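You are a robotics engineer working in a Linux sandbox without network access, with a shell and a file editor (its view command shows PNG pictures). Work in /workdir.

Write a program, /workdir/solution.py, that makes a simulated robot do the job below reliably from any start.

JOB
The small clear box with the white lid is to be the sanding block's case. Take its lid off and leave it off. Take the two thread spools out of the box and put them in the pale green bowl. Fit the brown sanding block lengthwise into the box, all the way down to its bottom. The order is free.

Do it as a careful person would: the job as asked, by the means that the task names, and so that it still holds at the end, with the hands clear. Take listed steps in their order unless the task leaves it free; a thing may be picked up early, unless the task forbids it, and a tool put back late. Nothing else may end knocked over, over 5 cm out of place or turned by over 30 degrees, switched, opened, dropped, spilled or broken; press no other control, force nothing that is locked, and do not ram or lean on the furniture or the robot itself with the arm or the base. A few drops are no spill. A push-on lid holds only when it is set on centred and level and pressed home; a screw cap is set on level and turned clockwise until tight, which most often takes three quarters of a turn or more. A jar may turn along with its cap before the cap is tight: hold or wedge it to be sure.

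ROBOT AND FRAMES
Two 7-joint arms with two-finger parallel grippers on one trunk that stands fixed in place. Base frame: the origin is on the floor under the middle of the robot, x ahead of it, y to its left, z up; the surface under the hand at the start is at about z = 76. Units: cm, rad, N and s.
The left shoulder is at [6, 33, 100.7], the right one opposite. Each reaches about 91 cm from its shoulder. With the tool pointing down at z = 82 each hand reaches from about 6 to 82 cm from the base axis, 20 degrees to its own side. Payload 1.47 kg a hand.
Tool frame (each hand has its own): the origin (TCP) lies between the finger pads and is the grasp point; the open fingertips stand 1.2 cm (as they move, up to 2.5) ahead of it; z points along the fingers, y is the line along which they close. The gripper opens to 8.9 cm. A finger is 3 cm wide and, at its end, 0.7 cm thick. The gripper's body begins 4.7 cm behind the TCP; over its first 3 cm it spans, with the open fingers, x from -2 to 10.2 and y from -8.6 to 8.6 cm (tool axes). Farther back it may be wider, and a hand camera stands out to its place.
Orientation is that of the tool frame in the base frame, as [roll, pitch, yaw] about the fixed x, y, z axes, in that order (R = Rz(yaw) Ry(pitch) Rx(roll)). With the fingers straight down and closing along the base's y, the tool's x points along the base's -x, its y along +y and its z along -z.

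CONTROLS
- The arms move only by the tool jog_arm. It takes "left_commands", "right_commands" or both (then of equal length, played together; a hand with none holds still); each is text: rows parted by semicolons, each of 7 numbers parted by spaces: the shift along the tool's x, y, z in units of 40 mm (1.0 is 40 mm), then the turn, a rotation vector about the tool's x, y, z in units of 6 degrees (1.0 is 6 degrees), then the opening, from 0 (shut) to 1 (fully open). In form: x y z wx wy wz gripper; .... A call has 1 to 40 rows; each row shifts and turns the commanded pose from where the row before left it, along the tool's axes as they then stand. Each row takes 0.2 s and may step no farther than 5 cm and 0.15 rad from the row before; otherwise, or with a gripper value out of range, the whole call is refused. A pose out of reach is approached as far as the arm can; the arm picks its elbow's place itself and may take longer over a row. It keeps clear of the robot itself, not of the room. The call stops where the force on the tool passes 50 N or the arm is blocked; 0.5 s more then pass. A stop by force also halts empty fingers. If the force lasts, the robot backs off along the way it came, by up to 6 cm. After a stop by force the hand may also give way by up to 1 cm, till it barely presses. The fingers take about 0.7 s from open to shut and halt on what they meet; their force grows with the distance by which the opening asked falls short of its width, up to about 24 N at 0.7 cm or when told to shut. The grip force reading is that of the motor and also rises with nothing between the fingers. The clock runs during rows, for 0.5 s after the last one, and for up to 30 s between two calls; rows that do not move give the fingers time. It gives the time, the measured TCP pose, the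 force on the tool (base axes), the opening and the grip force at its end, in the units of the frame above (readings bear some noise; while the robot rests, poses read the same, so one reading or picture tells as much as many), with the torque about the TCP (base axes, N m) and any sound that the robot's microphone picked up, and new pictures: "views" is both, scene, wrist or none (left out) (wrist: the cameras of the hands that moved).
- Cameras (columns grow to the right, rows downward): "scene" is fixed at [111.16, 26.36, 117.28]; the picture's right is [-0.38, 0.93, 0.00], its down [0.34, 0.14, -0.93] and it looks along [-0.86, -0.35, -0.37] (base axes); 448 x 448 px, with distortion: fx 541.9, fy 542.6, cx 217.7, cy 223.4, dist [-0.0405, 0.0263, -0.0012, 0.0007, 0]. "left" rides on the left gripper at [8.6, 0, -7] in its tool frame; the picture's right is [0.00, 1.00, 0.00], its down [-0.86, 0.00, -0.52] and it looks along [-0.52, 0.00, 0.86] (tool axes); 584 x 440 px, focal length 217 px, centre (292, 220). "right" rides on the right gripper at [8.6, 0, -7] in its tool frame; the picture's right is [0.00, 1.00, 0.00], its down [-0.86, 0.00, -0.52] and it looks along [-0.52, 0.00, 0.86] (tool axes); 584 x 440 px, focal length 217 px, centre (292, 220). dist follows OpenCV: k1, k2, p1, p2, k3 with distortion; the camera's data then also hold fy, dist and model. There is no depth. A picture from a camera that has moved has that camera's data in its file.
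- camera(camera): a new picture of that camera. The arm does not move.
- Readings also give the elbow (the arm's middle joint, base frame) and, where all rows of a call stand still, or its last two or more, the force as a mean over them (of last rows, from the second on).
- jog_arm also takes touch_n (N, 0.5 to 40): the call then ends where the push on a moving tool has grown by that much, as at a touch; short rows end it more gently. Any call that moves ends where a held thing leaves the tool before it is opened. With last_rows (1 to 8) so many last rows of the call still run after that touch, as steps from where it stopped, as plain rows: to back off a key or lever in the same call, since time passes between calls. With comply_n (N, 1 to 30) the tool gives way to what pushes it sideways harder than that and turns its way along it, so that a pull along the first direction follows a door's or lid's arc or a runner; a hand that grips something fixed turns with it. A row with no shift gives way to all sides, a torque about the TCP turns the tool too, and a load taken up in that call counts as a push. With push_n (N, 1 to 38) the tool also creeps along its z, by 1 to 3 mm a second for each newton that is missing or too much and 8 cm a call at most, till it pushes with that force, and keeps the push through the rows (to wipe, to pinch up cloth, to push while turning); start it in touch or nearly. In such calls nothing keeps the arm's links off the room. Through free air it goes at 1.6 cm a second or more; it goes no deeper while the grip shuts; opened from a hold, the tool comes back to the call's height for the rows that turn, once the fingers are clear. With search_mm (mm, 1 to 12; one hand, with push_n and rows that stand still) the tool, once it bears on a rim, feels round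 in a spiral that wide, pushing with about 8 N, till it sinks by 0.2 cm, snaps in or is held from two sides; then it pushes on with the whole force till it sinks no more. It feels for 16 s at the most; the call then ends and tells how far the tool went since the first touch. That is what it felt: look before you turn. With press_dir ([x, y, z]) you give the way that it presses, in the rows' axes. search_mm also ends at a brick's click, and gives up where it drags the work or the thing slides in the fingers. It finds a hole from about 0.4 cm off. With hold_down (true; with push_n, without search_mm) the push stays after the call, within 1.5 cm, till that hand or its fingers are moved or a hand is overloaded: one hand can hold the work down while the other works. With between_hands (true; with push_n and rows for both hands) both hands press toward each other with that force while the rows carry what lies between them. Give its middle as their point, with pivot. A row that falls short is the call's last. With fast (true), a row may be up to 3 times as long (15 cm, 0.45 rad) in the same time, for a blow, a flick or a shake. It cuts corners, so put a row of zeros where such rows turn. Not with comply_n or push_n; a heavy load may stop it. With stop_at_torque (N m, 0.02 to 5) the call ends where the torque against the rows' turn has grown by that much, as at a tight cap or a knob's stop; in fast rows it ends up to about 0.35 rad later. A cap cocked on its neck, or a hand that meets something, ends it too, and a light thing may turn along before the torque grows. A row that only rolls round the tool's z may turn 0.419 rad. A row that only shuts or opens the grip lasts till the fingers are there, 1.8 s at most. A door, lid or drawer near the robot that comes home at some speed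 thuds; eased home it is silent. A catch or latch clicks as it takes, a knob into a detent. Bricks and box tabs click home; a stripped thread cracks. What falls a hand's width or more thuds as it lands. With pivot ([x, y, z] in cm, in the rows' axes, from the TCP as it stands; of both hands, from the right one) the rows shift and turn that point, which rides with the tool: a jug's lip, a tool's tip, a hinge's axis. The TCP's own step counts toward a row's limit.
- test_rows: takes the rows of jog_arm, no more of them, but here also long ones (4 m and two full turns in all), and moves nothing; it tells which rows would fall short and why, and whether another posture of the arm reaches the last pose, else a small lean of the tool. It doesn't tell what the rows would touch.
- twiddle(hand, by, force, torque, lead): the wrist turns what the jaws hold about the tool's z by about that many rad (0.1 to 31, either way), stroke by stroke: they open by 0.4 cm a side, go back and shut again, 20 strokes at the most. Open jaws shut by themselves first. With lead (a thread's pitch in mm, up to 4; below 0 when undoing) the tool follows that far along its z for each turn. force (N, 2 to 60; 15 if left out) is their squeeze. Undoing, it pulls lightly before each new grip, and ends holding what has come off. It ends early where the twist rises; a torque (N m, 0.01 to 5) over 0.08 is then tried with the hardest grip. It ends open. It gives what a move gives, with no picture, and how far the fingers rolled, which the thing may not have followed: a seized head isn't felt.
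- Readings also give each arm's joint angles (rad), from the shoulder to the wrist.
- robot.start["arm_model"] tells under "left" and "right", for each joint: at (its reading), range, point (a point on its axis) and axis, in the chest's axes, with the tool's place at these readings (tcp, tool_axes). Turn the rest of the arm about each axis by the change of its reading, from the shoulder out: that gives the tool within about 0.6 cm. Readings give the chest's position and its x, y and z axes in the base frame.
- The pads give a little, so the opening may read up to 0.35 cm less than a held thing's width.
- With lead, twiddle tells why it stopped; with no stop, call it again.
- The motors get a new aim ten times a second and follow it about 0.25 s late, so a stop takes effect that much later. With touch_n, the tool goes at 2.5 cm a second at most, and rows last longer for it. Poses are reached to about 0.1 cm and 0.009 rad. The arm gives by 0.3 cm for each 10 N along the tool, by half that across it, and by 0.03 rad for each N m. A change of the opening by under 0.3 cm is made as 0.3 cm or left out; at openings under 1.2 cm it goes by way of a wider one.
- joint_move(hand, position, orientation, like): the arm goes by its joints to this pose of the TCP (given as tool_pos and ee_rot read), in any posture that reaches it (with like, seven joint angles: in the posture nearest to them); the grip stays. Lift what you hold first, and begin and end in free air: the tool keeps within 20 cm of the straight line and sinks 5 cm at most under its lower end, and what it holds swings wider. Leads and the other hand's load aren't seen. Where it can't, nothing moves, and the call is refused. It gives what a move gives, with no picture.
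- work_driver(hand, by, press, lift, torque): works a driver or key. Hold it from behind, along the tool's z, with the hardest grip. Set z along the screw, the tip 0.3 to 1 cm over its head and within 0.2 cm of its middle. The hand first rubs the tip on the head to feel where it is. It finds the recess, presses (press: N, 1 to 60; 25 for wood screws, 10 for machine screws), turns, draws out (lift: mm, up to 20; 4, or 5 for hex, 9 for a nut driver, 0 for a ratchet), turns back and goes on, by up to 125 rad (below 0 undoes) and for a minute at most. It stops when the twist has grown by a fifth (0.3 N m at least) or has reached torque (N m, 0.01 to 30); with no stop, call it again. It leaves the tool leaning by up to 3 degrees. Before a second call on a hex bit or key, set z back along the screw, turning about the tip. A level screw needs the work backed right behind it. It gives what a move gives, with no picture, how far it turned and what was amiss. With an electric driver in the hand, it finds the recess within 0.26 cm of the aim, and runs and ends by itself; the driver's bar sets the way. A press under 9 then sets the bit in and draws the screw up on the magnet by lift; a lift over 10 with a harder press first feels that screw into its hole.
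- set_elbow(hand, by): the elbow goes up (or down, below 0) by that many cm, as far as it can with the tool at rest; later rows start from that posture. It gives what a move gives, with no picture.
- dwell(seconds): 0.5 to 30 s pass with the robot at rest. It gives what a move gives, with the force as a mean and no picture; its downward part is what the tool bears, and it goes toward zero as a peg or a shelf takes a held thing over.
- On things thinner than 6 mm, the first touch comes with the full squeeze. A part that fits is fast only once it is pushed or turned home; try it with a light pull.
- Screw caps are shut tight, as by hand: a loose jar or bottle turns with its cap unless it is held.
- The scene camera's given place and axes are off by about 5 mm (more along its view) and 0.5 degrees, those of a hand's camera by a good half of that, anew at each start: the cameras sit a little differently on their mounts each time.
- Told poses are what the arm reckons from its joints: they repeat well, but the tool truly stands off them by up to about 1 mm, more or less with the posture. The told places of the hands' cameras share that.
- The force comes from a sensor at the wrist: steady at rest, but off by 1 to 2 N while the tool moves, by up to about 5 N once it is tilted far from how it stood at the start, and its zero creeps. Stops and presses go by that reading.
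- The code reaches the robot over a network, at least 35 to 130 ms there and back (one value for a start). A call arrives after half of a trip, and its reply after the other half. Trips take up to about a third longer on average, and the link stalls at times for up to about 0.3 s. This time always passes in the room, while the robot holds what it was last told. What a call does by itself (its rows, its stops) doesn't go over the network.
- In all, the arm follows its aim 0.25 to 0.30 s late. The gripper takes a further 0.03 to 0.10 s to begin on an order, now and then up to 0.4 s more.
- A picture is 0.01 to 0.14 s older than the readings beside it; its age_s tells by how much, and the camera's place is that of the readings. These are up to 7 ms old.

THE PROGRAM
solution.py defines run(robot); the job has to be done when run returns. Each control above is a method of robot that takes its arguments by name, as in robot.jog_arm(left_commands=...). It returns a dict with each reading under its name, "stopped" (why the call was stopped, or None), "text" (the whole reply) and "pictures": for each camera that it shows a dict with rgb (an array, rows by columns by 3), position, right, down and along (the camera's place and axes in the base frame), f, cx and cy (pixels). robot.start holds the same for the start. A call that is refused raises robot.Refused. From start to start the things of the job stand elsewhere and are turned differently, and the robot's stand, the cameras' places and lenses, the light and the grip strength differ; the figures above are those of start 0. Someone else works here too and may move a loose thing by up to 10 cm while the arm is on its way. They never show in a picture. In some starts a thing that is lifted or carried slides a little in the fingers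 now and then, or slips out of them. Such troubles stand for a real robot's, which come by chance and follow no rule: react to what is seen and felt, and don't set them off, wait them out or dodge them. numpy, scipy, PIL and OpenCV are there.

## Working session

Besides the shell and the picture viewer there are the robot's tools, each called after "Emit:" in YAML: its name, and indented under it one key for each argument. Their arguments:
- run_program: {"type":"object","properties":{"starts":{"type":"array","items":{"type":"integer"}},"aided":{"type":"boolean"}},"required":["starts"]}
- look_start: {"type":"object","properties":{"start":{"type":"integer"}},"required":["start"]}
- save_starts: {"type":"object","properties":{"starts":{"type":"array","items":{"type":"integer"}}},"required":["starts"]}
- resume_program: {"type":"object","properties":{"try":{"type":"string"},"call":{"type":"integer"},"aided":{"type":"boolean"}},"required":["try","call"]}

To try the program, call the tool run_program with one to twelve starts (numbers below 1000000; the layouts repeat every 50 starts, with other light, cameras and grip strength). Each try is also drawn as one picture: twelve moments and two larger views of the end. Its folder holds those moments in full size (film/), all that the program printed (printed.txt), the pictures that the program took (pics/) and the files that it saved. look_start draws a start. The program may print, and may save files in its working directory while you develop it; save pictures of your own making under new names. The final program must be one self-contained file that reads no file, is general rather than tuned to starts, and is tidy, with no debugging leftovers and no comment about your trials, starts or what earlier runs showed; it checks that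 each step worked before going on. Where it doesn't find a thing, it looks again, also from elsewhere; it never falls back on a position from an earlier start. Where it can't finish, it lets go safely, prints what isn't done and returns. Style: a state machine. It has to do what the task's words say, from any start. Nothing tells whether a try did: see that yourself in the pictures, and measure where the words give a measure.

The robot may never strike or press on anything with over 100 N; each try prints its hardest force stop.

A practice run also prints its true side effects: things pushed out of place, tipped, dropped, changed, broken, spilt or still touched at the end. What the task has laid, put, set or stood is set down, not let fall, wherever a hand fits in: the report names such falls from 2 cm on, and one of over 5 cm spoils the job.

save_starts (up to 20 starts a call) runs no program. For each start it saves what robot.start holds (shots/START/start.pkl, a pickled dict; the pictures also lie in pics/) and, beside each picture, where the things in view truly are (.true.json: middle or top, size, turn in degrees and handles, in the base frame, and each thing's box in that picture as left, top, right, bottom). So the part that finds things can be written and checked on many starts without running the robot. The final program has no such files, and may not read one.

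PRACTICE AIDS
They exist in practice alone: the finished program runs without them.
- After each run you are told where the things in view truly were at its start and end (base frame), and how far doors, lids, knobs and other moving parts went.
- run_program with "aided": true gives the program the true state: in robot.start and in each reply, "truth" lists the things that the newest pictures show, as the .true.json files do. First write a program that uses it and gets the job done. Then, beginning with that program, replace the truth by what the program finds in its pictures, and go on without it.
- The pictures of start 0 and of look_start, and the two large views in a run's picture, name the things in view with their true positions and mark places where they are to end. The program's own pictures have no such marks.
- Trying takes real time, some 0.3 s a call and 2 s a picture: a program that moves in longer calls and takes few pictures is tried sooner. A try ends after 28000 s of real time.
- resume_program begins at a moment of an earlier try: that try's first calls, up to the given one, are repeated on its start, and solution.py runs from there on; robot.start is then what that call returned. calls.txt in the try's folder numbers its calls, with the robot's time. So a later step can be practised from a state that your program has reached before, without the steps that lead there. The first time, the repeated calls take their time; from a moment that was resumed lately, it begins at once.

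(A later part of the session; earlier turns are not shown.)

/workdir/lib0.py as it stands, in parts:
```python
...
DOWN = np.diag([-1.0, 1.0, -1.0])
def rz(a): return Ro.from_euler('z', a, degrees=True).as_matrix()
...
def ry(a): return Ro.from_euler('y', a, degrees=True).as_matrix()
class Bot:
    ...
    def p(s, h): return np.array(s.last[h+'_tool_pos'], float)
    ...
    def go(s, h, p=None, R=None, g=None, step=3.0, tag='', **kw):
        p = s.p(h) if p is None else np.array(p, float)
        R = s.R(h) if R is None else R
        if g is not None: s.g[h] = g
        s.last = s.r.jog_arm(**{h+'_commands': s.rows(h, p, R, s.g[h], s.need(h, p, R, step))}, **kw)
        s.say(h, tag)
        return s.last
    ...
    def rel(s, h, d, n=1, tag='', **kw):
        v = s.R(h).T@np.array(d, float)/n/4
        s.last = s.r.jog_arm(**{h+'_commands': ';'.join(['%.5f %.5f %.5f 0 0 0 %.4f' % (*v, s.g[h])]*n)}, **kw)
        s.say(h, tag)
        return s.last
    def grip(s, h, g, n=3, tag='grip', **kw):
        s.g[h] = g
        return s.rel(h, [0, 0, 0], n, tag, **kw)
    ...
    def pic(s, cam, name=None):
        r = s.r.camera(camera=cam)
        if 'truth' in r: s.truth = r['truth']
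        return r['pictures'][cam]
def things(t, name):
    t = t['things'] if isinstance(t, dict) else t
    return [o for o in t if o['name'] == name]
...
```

View /workdir/v/a.png

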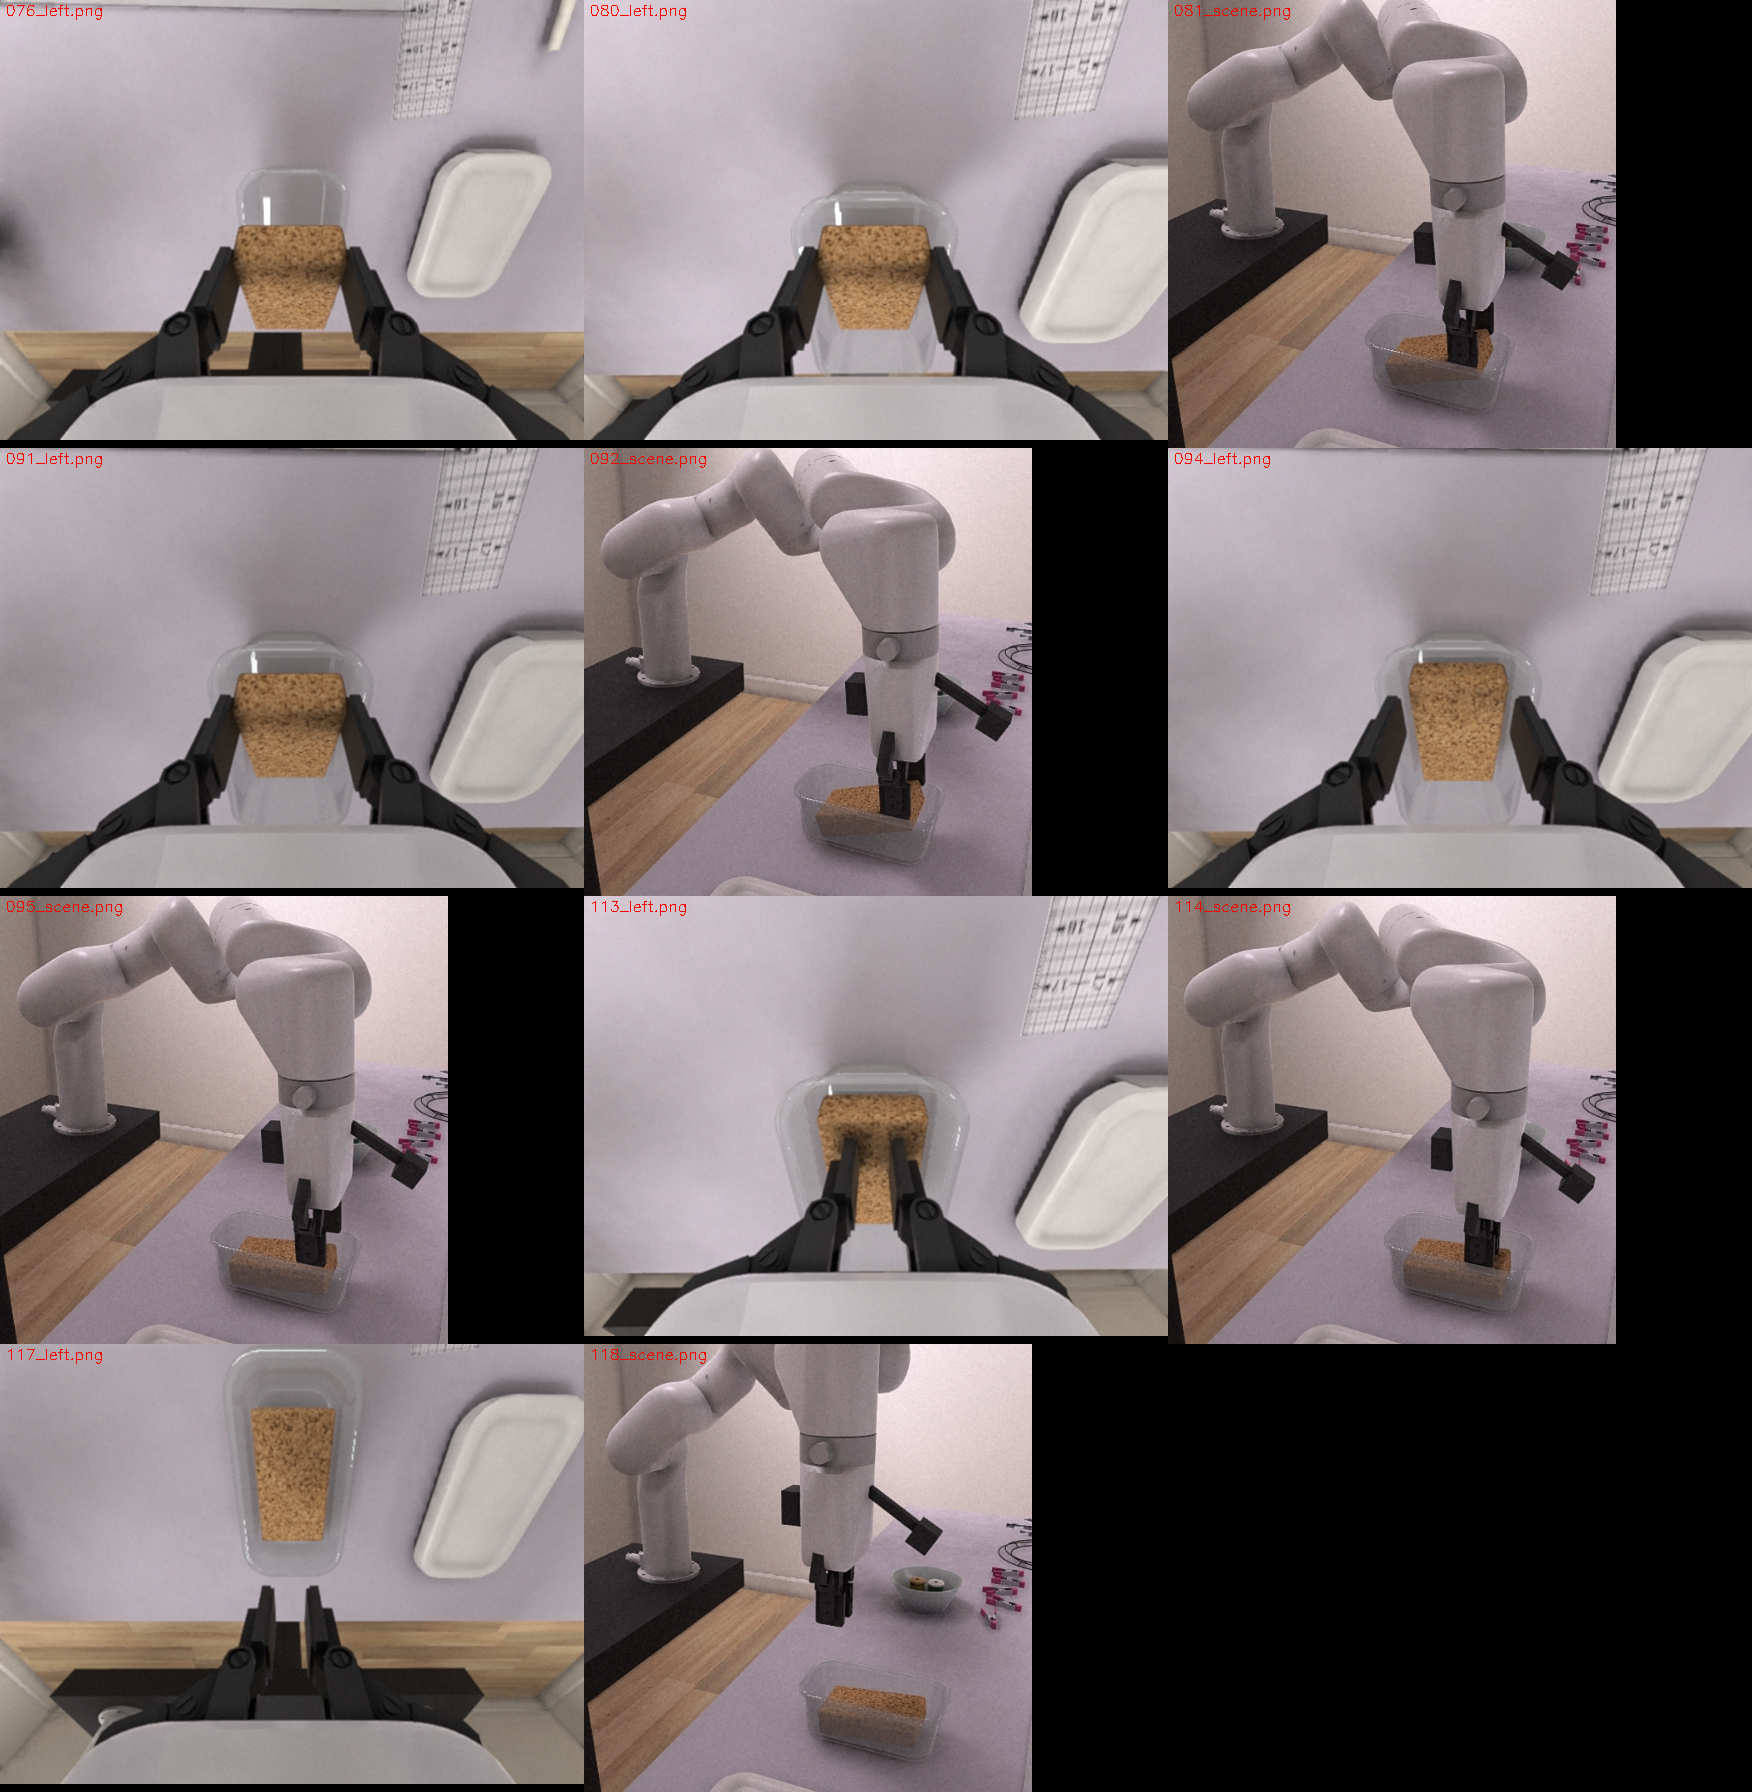

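```bash
cd /workdir; cat > e10.py <<'E'
def sh(b, pic=False):
    if pic: b.pic('left'); b.pic('scene')
    print('         ', [(o['name'][:4], o['centre'], o['yaw'], o['tilt'], o['foot_top_z']) for o in b.last['truth'] if o['name'] in ('notions box', 'sanding block')])
def cen(b, n): return np.array(things(b.last['truth'], n)[0]['centre'])
def run(robot):
    b = Bot(robot); h = 'right'; l = 'left'
    b.g[l] = 0
    say = b.say; b.say = lambda *a: None
    FL = rz(180)@DOWN
    x, y = 58, -5.12
    al = 65
    R = rz(-.7)@ry(16-al)@FL
    b.go(l, [x+1, y, 95], R); sh(b)
    d = cen(b, 'sanding block')-b.p(l)
    ca, sa = np.cos(np.radians(al)), np.sin(np.radians(al))
    lead = np.array([-5.5*ca-1.5*sa, 0, -5.5*sa+1.5*ca])
    for z in (81.5, 80.5, 79.5, 78.5, 77.9):
        bx = cen(b, 'notions box')
        b.go(l, np.array([bx[0]-4, bx[1], z])-lead-d, R, step=.5, touch_n=3)
        out = []
        for i in range(14):
            b.rel(l, [-.33, 0, 0], 2)
            out.append(round((cen(b, 'sanding block')+lead-cen(b, 'notions box'))[0], 2))
            if cen(b, 'notions box')[0] < bx[0]-0.9: break
        print(z, (cen(b, 'sanding block')+lead)[2], np.array(out)); sh(b)
        b.rel(l, [2, 0, 0], 4)
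    b.rel(l, [0, 0, 9], 8)
    R = rz(things(b.last['truth'], 'notions box')[0]['yaw'])@ry(15.5)@FL
    bx = cen(b, 'notions box')
    b.go(l, [bx[0]+4.7, bx[1], 89], R)
    for i in range(2):
        b.go(l, b.p(l)+bx+[0, 0, 2.8]-cen(b, 'sanding block'), R, step=.4, touch_n=3); sh(b)
    b.say = say
    b.grip(l, 0.8); sh(b)
    b.rel(l, [0, 0, 2], 4)
    for dx in (0, 3, -3):
        b.go(l, [bx[0]+dx, bx[1], 86], FL, 0.2, step=1, touch_n=4)
        b.go(l, [bx[0]+dx, bx[1], 80], FL, step=.2, touch_n=5); sh(b)
        b.rel(l, [0, 0, 0], 8, push_n=30, tag='push'); sh(b)
        b.rel(l, [0, 0, 3], 4); sh(b)
E
cat lib0.py e10.py > solution.py
```

```text
(no output)
```

Emit:
resume_program:
  try: "011_start5"
  call: 59
  aided: true

```text
start 5: the program ran to its end; ended at 210 s after 73 calls; force stops 0; side effects: scrap tub was pushed out of place; picture: runs/013_start5/film.png
truly, at the start (base frame, cm): notions box middle [58.0, -5.0, 79.0], turned 0.0 degrees; thread spool middle [55.0, -5.0, 78.5], turned -90.0 degrees; bead bowl middle [58.7, 32.6, 78.6], turned -4.0 degrees; thread spool middle [61.0, -5.0, 78.5], turned -90.0 degrees; sanding block middle [55.3, 13.8, 77.5], turned 75.0 degrees; lid middle [58.0, -5.0, 81.9], turned 0.0 degrees; spring clamp middle [69.3, 30.5, 76.5], turned -75.0 degrees; fifth clamp jaw middle [70.5, 31.1, 76.5], turned to -0.0 degrees (shut 0.0, open 34.0); spring clamp middle [71.3, 37.0, 76.5], turned -24.0 degrees; fourth clamp jaw middle [71.5, 38.3, 76.5], turned to -0.0 degrees (shut 0.0, open 34.0)
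truly, at the end (base frame, cm): notions box middle [52.8, -5.4, 79.0], turned -2.0 degrees; thread spool middle [57.2, 32.6, 78.5], turned -90.0 degrees; bead bowl middle [58.7, 32.6, 78.6], turned -4.0 degrees; thread spool middle [60.3, 32.6, 78.5], turned -91.0 degrees; sanding block middle [52.7, -5.4, 78.5], turned -2.0 degrees; lid middle [58.2, -24.1, 77.8], turned 0.0 degrees; glue stick middle [77.3, -24.9, 77.4], slid to 0.0 (shut 0.0, open 6.0); spring clamp middle [69.3, 30.5, 76.5], turned -75.0 degrees; fifth clamp jaw middle [70.5, 31.1, 76.5], turned to -0.0 degrees (shut 0.0, open 34.0); clear ruler middle [92.3, -14.7, 76.3], turned -85.0 degrees
truly, parts that move: fifth clamp jaw turns from 0 (shut) to 34 (open) degrees: -0 at the start, -0 to -0 on the way, -0 at the end; fourth clamp jaw turns from 0 (shut) to 34 (open) degrees: -0 at the start, -0 to -0 on the way, -0 at the end; glue stick slides from 0 (shut) to 60 (open) mm: 0 at the start, 0 to 0 on the way, 0 at the end
i', [52.3, -5.0, 79.0], -2.0, 0, [76.0, 82.1]), ('sand', [52.3, -5.0, 78.6], -2.0, 8, [76.4, 80.9])]
 187.4 l push       [52.54 -5.33 82.64] F [-4.5  5.7 29.3] T [ 0.22 -0.24  0.08] gap 1.87 3.3 
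          [('noti', [52.6, -5.3, 79.0], -1.0, 0, [76.0, 82.1]), ('sand', [52.5, -5.3, 78.5], -1.0, 6, [76.4, 80.6])]
 188.7 l            [52.41 -5.13 82.73] F [ 0.2 -0.6  1.2] T [-0.03  0.07 -0.01] gap 1.72 0.0 {'stopped': 'stopped in row 3 (left hand): the held thing left the tool; the commanded pose is now the '}
          [('noti', [52.5, -5.1, 79.0], -2.0, 0, [76.0, 82.1]), ('sand', [52.4, -5.1, 78.5], -2.0, 7, [76.4, 80.6])]
 191.1 l            [55.29 -4.98 85.94] F [ 0.3  0.1 -0.1] T [-0.02  0.05  0.  ] gap 1.72 0.1 
 195.2 l            [55.34 -5.12 83.11] F [0.5 0.7 1.1] T [-0.03  0.11  0.  ] gap 1.72 0.0 {'stopped': 'stopped in row 18 (left hand): the force on the tool changed by as much as was asked; the '}
          [('noti', [52.6, -5.2, 79.0], -2.0, 0, [76.0, 82.1]), ('sand', [52.5, -5.2, 78.6], -2.0, 7, [76.4, 80.7])]
 197.4 l push       [55.63 -5.35 82.78] F [-4.6  5.  28.5] T [ 0.15 -0.23  0.11] gap 1.87 3.2 
          [('noti', [52.8, -5.4, 79.0], -2.0, 0, [76.0, 82.1]), ('sand', [52.8, -5.4, 78.4], -2.0, 5, [76.4, 80.5])]
 198.8 l            [55.53 -5.17 82.91] F [0.  0.  0.9] T [-0.07  0.07 -0.01] gap 1.72 0.1 {'stopped': 'stopped in row 3 (left hand): the held thing left the tool; the commanded pose is now the '}
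          [('noti', [52.7, -5.3, 79.0], -2.0, 0, [76.0, 82.1]), ('sand', [52.7, -5.3, 78.5], -2.0, 6, [76.4, 80.5])]
 202.2 l            [49.35 -4.99 85.97] F [0.6 0.2 0.1] T [-0.02  0.1   0.01] gap 1.72 0.0 
 207.0 l            [49.3  -5.1  82.38] F [0.5 0.6 1.1] T [-0.03  0.08  0.01] gap 1.72 0.1 {'stopped': 'stopped in row 21 (left hand): the force on the tool changed by as much as was asked; the '}
          [('noti', [52.7, -5.4, 79.0], -2.0, 0, [76.0, 82.1]), ('sand', [52.7, -5.3, 78.5], -2.0, 6, [76.4, 80.6])]
 209.2 l push       [49.41 -5.44 82.23] F [-5.8  6.2 31.1] T [ 0.35 -0.25  0.16] gap 1.87 3.3 
          [('noti', [52.9, -5.5, 79.0], -2.0, 0, [76.0, 82.1]), ('sand', [52.8, -5.5, 78.5], -2.0, 6, [76.4, 80.6])]
 210.4 l            [49.36 -5.   83.43] F [ 0.7  0.3 -0.3] T [-0.05  0.11  0.  ] gap 1.72 0.0 {'stopped': 'stopped in row 4 (left hand): the held thing left the tool; the commanded pose is now the '}
          [('noti', [52.8, -5.4, 79.0], -2.0, 0, [76.0, 82.1]), ('sand', [52.7, -5.4, 78.5], -2.0, 7, [76.4, 80.7])]
```

```bash
cd /workdir; D=$(ls -d runs/* | tail -1); head -16 $D/printed.txt | cut -c1-150
```

```text
          [('noti', [58.0, -5.1, 79.0], -1.0, 0, [76.0, 82.1]), ('sand', [59.3, -5.2, 89.5], 0.0, 65, [83.9, 95.1])]
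81.5 81.34923456390948 [-4.28 -4.58 -4.98 -5.28 -5.58 -5.88 -6.08 -6.08 -6.08 -6.08]
          [('noti', [56.9, -5.0, 79.0], -1.0, 0, [76.0, 82.1]), ('sand', [54.5, -5.0, 85.7], -1.0, 64, [80.1, 91.3])]
80.5 80.34923456390948 [-4.38 -4.78 -5.08 -5.38 -5.68 -5.88 -5.88 -5.88 -5.88]
          [('noti', [55.8, -5.0, 79.0], -1.0, 0, [76.0, 82.1]), ('sand', [53.6, -4.9, 84.7], -1.0, 64, [79.1, 90.4])]
79.5 79.44923456390947 [-4.38 -4.58 -4.98 -5.38 -5.78 -5.78 -5.88 -5.78 -5.78]
          [('noti', [54.5, -5.0, 79.0], -1.0, 0, [76.0, 82.1]), ('sand', [52.4, -4.9, 83.8], -1.0, 65, [78.2, 89.5])]
78.5 78.44923456390947 [-4.38 -4.68 -4.98 -5.38 -5.58 -5.58 -5.58 -5.68]
          [('noti', [53.5, -5.0, 79.0], -2.0, 0, [76.0, 82.1]), ('sand', [51.5, -5.0, 82.8], -1.0, 64, [77.2, 88.4])]
77.9 77.74923456390947 [-4.38 -4.78 -5.08 -5.38 -5.48 -5.48 -5.48 -5.48]
          [('noti', [52.3, -5.0, 79.0], -2.0, 0, [76.0, 82.1]), ('sand', [50.5, -4.9, 82.1], -1.0, 64, [76.5, 87.7])]
          [('noti', [52.3, -5.0, 79.0], -2.0, 0, [76.0, 82.1]), ('sand', [52.2, -5.0, 81.8], -2.0, 0, [80.2, 83.3])]
          [('noti', [52.3, -5.0, 79.0], -2.0, 0, [76.0, 82.1]), ('sand', [52.4, -5.0, 81.7], -2.0, 0, [80.2, 83.3])]
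 177.0 l grip       [57.15 -5.18 84.48] F [ 0.8 -0.5  0. ] T [ 0.08  0.13 -0.01] gap 7.14 0.1 
          [('noti', [52.3, -5.0, 79.0], -2.0, 0, [76.0, 82.1]), ('sand', [52.2, -5.0, 78.7], -2.0, 8, [76.4, 81.0])]
 178.4 l            [57.13 -5.14 86.47] F [ 0.6 -0.4  0.1] T [0.06 0.08 0.  ] gap 7.14 0.1 
```

```bash
cd /workdir; ls runs/013_start5/film runs/007_start17/film; python3 -c "
import cv2
for d in ('013_start5','007_start17','008_start17'):
    im=cv2.imread('runs/%s/film.png'%d);print(im.shape)
"
```

```text
runs/007_start17/film:
00_0s.png
01_13s.png
02_24s.png
03_36s.png
04_42s.png
05_49s.png
06_55s.png
07_67s.png
08_81s.png
09_91s.png
10_104s.png
11_115s.png

runs/013_start5/film:
00_106s.png
01_112s.png
02_118s.png
03_131s.png
04_139s.png
05_147s.png
06_155s.png
07_164s.png
08_174s.png
09_195s.png
10_207s.png
11_210s.png
(1000, 1280, 3)
(1000, 1280, 3)
(1000, 1280, 3)
```

View /workdir/runs/008_start17/film.png

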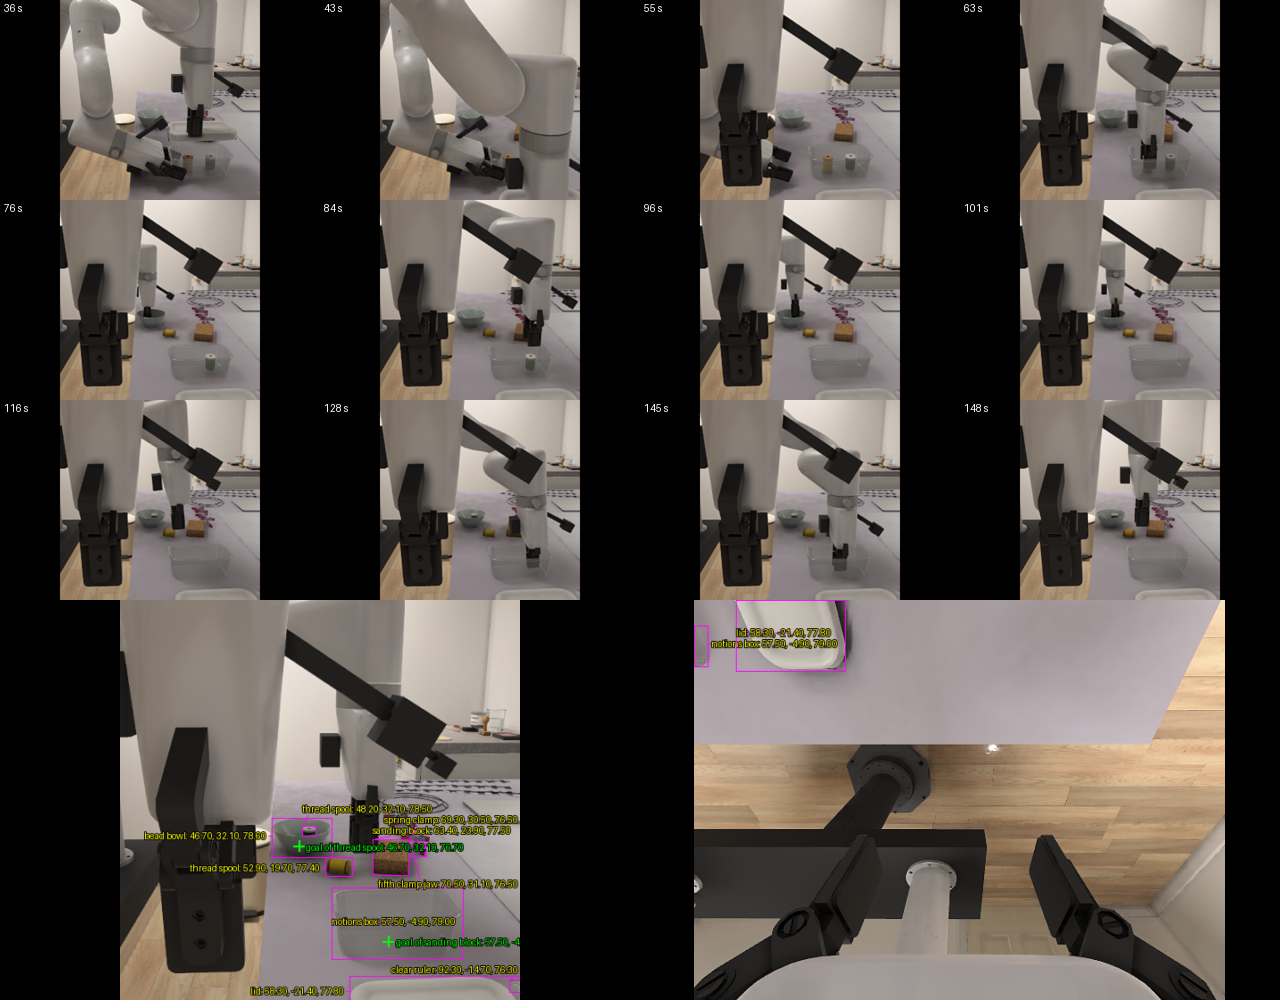

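```bash
cd /workdir; python3 -c "
import cv2,numpy as np
a=[cv2.imread('runs/%s/film.png'%d)[600:] for d in ('011_start5','007_start17','013_start5')]
cv2.imwrite('v/a.png',cv2.resize(np.vstack(a),None,fx=1.3,fy=1.3,interpolation=cv2.INTER_CUBIC))
"
```

```text
(no output)
```

View /workdir/v/a.png

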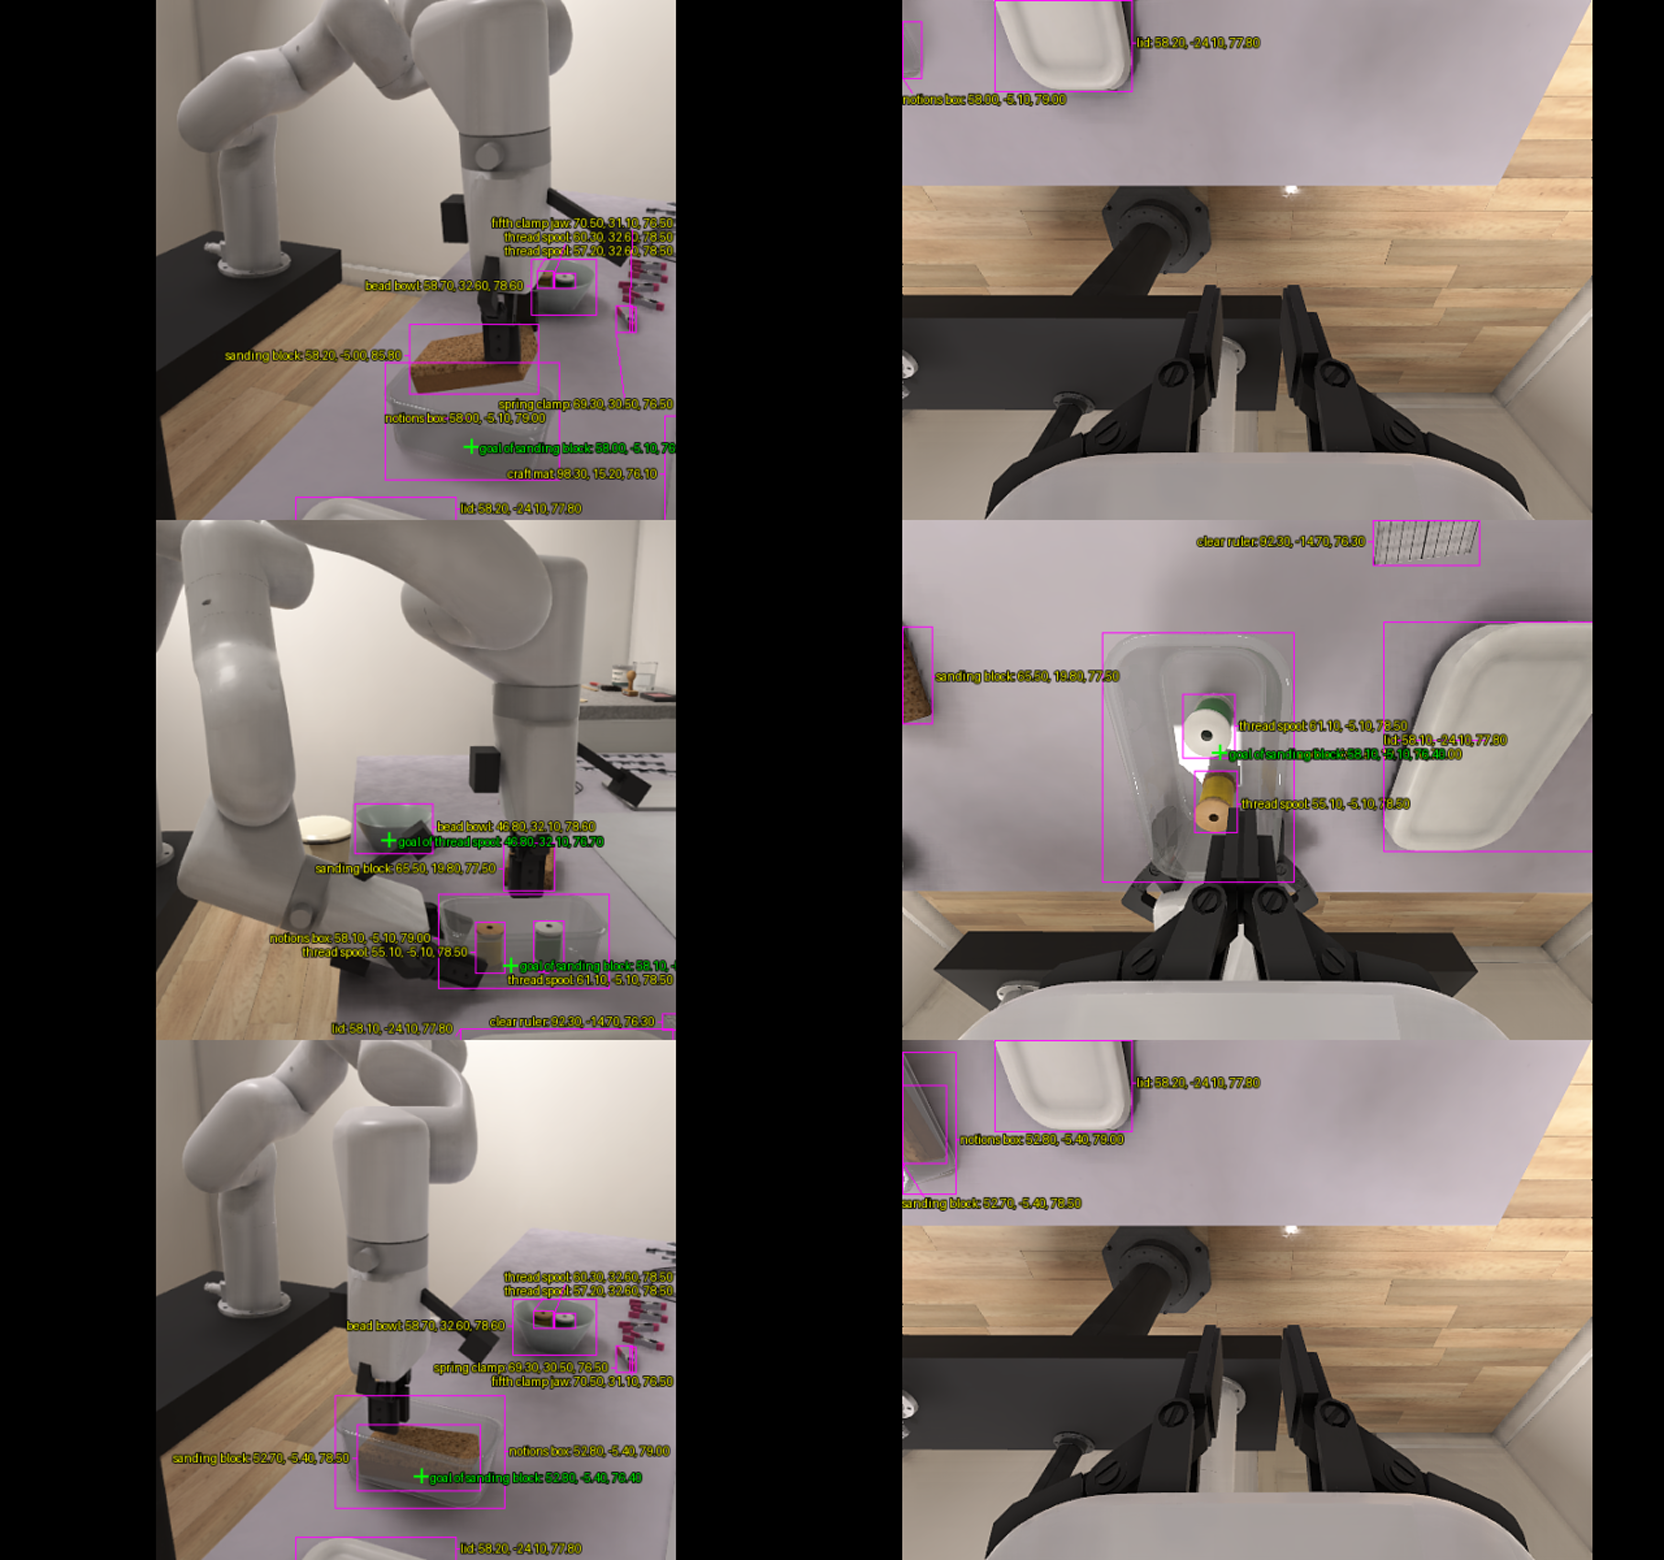

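```bash
cd /workdir; ls; ls runs; cat lib0.py; cat e8.py
```

```text
e1.py
e10.py
e2.py
e3.py
e4.py
e5.py
e6.py
e7.py
e8.py
e9.py
lib0.py
lst.py
mont.py
pics
pm.py
runs
shots
solution.py
start0
v
z1.py
003_start17
004_start17
005_start17
006_start17
007_start17
008_start17
009_start17
010_start17
011_start5
012_start5
013_start5
import numpy as np, cv2, pickle
from scipy.spatial.transform import Rotation as Ro
np.set_printoptions(precision=2, suppress=True)
DOWN = np.diag([-1.0, 1.0, -1.0])
def rz(a): return Ro.from_euler('z', a, degrees=True).as_matrix()
def rx(a): return Ro.from_euler('x', a, degrees=True).as_matrix()
def ry(a): return Ro.from_euler('y', a, degrees=True).as_matrix()
class Bot:
    def __init__(s, robot):
        s.r = robot; s.last = robot.start
        s.g = {h: min(1, robot.start[h+'_finger_gap']/8.88) for h in ('left', 'right')}
    def p(s, h): return np.array(s.last[h+'_tool_pos'], float)
    def R(s, h): return Ro.from_euler('xyz', s.last[h+'_ee_rot']).as_matrix()
    def F(s, h): return np.array(s.last[h+'_ft_force'], float)
    def gap(s, h): return s.last[h+'_finger_gap']
    def rows(s, h, p, R, g, n):
        p0, R0 = s.p(h), s.R(h)
        w = Ro.from_matrix(R0.T@R).as_rotvec()/n
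        out = []
        for i in range(n):
            Ri = R0@Ro.from_rotvec(w*i).as_matrix()
            d = Ri.T@(p-p0)/n/4
            out.append(' '.join('%.5f' % v for v in [*d, *(w/np.radians(6)), g]))
        return ';'.join(out)
    def need(s, h, p, R, step):
        a = np.linalg.norm(Ro.from_matrix(s.R(h).T@R).as_rotvec())
        return int(min(40, max(1, np.ceil(np.linalg.norm(p-s.p(h))/step), np.ceil(a/0.13))))
    def go(s, h, p=None, R=None, g=None, step=3.0, tag='', **kw):
        p = s.p(h) if p is None else np.array(p, float)
        R = s.R(h) if R is None else R
        if g is not None: s.g[h] = g
        s.last = s.r.jog_arm(**{h+'_commands': s.rows(h, p, R, s.g[h], s.need(h, p, R, step))}, **kw)
        s.say(h, tag)
        return s.last
    def both(s, pl, Rl, pr, Rr, step=3.0, tag='', **kw):
        pl, pr = np.array(pl, float), np.array(pr, float)
        n = max(s.need('left', pl, Rl, step), s.need('right', pr, Rr, step))
        s.last = s.r.jog_arm(left_commands=s.rows('left', pl, Rl, s.g['left'], n), right_commands=s.rows('right', pr, Rr, s.g['right'], n), **kw)
        s.say('left', tag); s.say('right', tag)
        return s.last
    def rel(s, h, d, n=1, tag='', **kw):
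        v = s.R(h).T@np.array(d, float)/n/4
        s.last = s.r.jog_arm(**{h+'_commands': ';'.join(['%.5f %.5f %.5f 0 0 0 %.4f' % (*v, s.g[h])]*n)}, **kw)
        s.say(h, tag)
        return s.last
    def grip(s, h, g, n=3, tag='grip', **kw):
        s.g[h] = g
        return s.rel(h, [0, 0, 0], n, tag, **kw)
    def say(s, h, tag):
        L = s.last
        extra = {k: str(v)[:90] for k, v in L.items() if not k.startswith(('left_', 'right_', 'chest', 'left joints', 'right joints', 'stopped in')) and k not in ('text', 'pictures', 'truth', 'clock', 'arm_model') and v}
        print('%6.1f %s %-10s' % (L['clock'], h[0], tag), s.p(h), 'F', s.F(h), 'T', np.array(L[h+'_wrist_torque']), 'gap', s.gap(h), L[h+'_finger_force'], extra or '')
    def pic(s, cam, name=None):
        r = s.r.camera(camera=cam)
        if 'truth' in r: s.truth = r['truth']
        return r['pictures'][cam]
def things(t, name):
    t = t['things'] if isinstance(t, dict) else t
    return [o for o in t if o['name'] == name]
def show(t):
    t = t['things'] if isinstance(t, dict) else t
    for o in t:
        if o['name'] in ('notions box', 'bead bowl', 'thread spool', 'sanding block', 'lid'):
            print('        ', o['name'], o['centre'], o['yaw'], o['tilt'], o['foot_top_z'])
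def turn(b, dl, dr):
    n = int(np.ceil(max(abs(dl), abs(dr))/23))
    f = lambda d, h: ';'.join(['0 0 0 0 0 %.5f %.3f' % (-d/n/6, b.g[h])]*n)
    b.last = b.r.jog_arm(left_commands=f(dl, 'left'), right_commands=f(dr, 'right'))
    b.say('left', 'turn'); b.say('right', 'turn')
def brief(b, cam='scene'):
    b.pic(cam)
    print('         ', [(o['name'][:4], o['centre'], o['yaw'], o['tilt']) for o in b.truth if o['name'] in ('notions box', 'lid')])
def sh(b):
    b.pic('left')
    print('         ', [(o['name'][:4], o['centre'], o['yaw'], o['tilt'], o['foot_top_z']) for o in b.truth if o['name'] in ('notions box', 'sanding block')])
def run(robot):
    b = Bot(robot); h = 'right'; l = 'left'
    T = robot.start['truth']
    x, y = things(T, 'lid')[0]['centre'][:2]
    bw = things(T, 'bead bowl')[0]['centre']; bl = things(T, 'sanding block')[0]['centre']
    turn(b, 180, -180)
    FL = rz(180)@DOWN
    b.go(h, [x, y-25, 100], FL, 0.33)
    H = ry(-68)@FL
    b.go(l, [x-15, y, 88], H, 1)
    b.go(l, [x-13, y, 78.6], H, 1, step=1.5)
    b.go(l, [x-5.9, y, 78.6], H, 1, step=0.5, touch_n=4)
    b.grip(l, 0)
    b.go(h, [x-2.5, y-4.2, 92], FL, 0.33)
    b.go(h, [x-2.5, y-4.2, 86], FL)
    b.go(h, [x-2.5, y-4.2, 84], FL, step=0.1, touch_n=3, tag='lid')
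    b.grip(h, 0)
    b.rel(h, [0, 0, 1.5], 10, 'lift')
    b.rel(h, [0, 0, 2], 3, 'lift')
    b.go(h, [x-2.5, y-24, 88.4], FL, step=2)
    b.go(h, [x-2.5, y-24, 82], FL, step=2)
    b.go(h, [x-2.5, y-24, 79], FL, step=.15, touch_n=3, tag='down')
    b.grip(h, 0.33); brief(b)
    b.go(h, [x-2.5, y-24, 92], FL, step=2)
    b.go(h, [40, -40, 100], FL)
    b.grip(l, 1)
    b.rel(l, [-8, 0, 0], 6)
    b.go(l, [45, y, 92], FL, 0.46)
    for k, dx in enumerate((-3, 3)):
        b.go(l, [x+dx, y, 87], FL, 0.46)
        b.go(l, [x+dx, y, 81], FL, step=.5, touch_n=4, tag='down')
        b.grip(l, 0)
        b.go(l, [x+dx, y, 88.5], FL, step=1.5)
        bx = bw[0]+(-1.55, 1.55)[k]
        b.go(l, [bx, bw[1], 88.5], FL)
        if b.gap(l) < 1: continue
        b.go(l, [bx, bw[1], 83], FL, step=1)
        b.go(l, [bx, bw[1], 80], FL, step=.15, touch_n=2.5, tag='set')
        b.grip(l, .42)
        b.go(l, [bx, bw[1], 88.5], FL, step=1)
    b.go(l, [bl[0], bl[1], 88.5], FL)
    b.pic(l)
    for i in range(3):
        o = things(b.truth, 'sanding block')[0]
        yaw = (o['yaw']+90) % 180-90
        a = rz(yaw)[:, 0]
        c = np.array([*o['centre'][:2], 0])+a*4.2
        R = rz(yaw)@ry(16)@FL
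        tip = c+[0, 0, 78.2]
        p = tip-2.06*R[:, 2]
        b.go(l, p+[0, 0, 2], R, 0.9); sh(b)
    b.go(l, p, R, step=.5, touch_n=4);b.go(l, p, R)
    b.grip(l, 0); sh(b)
    b.go(l, p+[0, 0, 9], R, step=1.5); sh(b)
    R = ry(-5)@FL
    b.go(l, [x-6, y, 91], R); sh(b)
    bx = things(b.truth, 'notions box')[0]['centre']
    b.go(l, [bx[0]+3.7, bx[1], 90], R); b.go(l, [bx[0]+3.7, bx[1], 90], R); sh(b)
```

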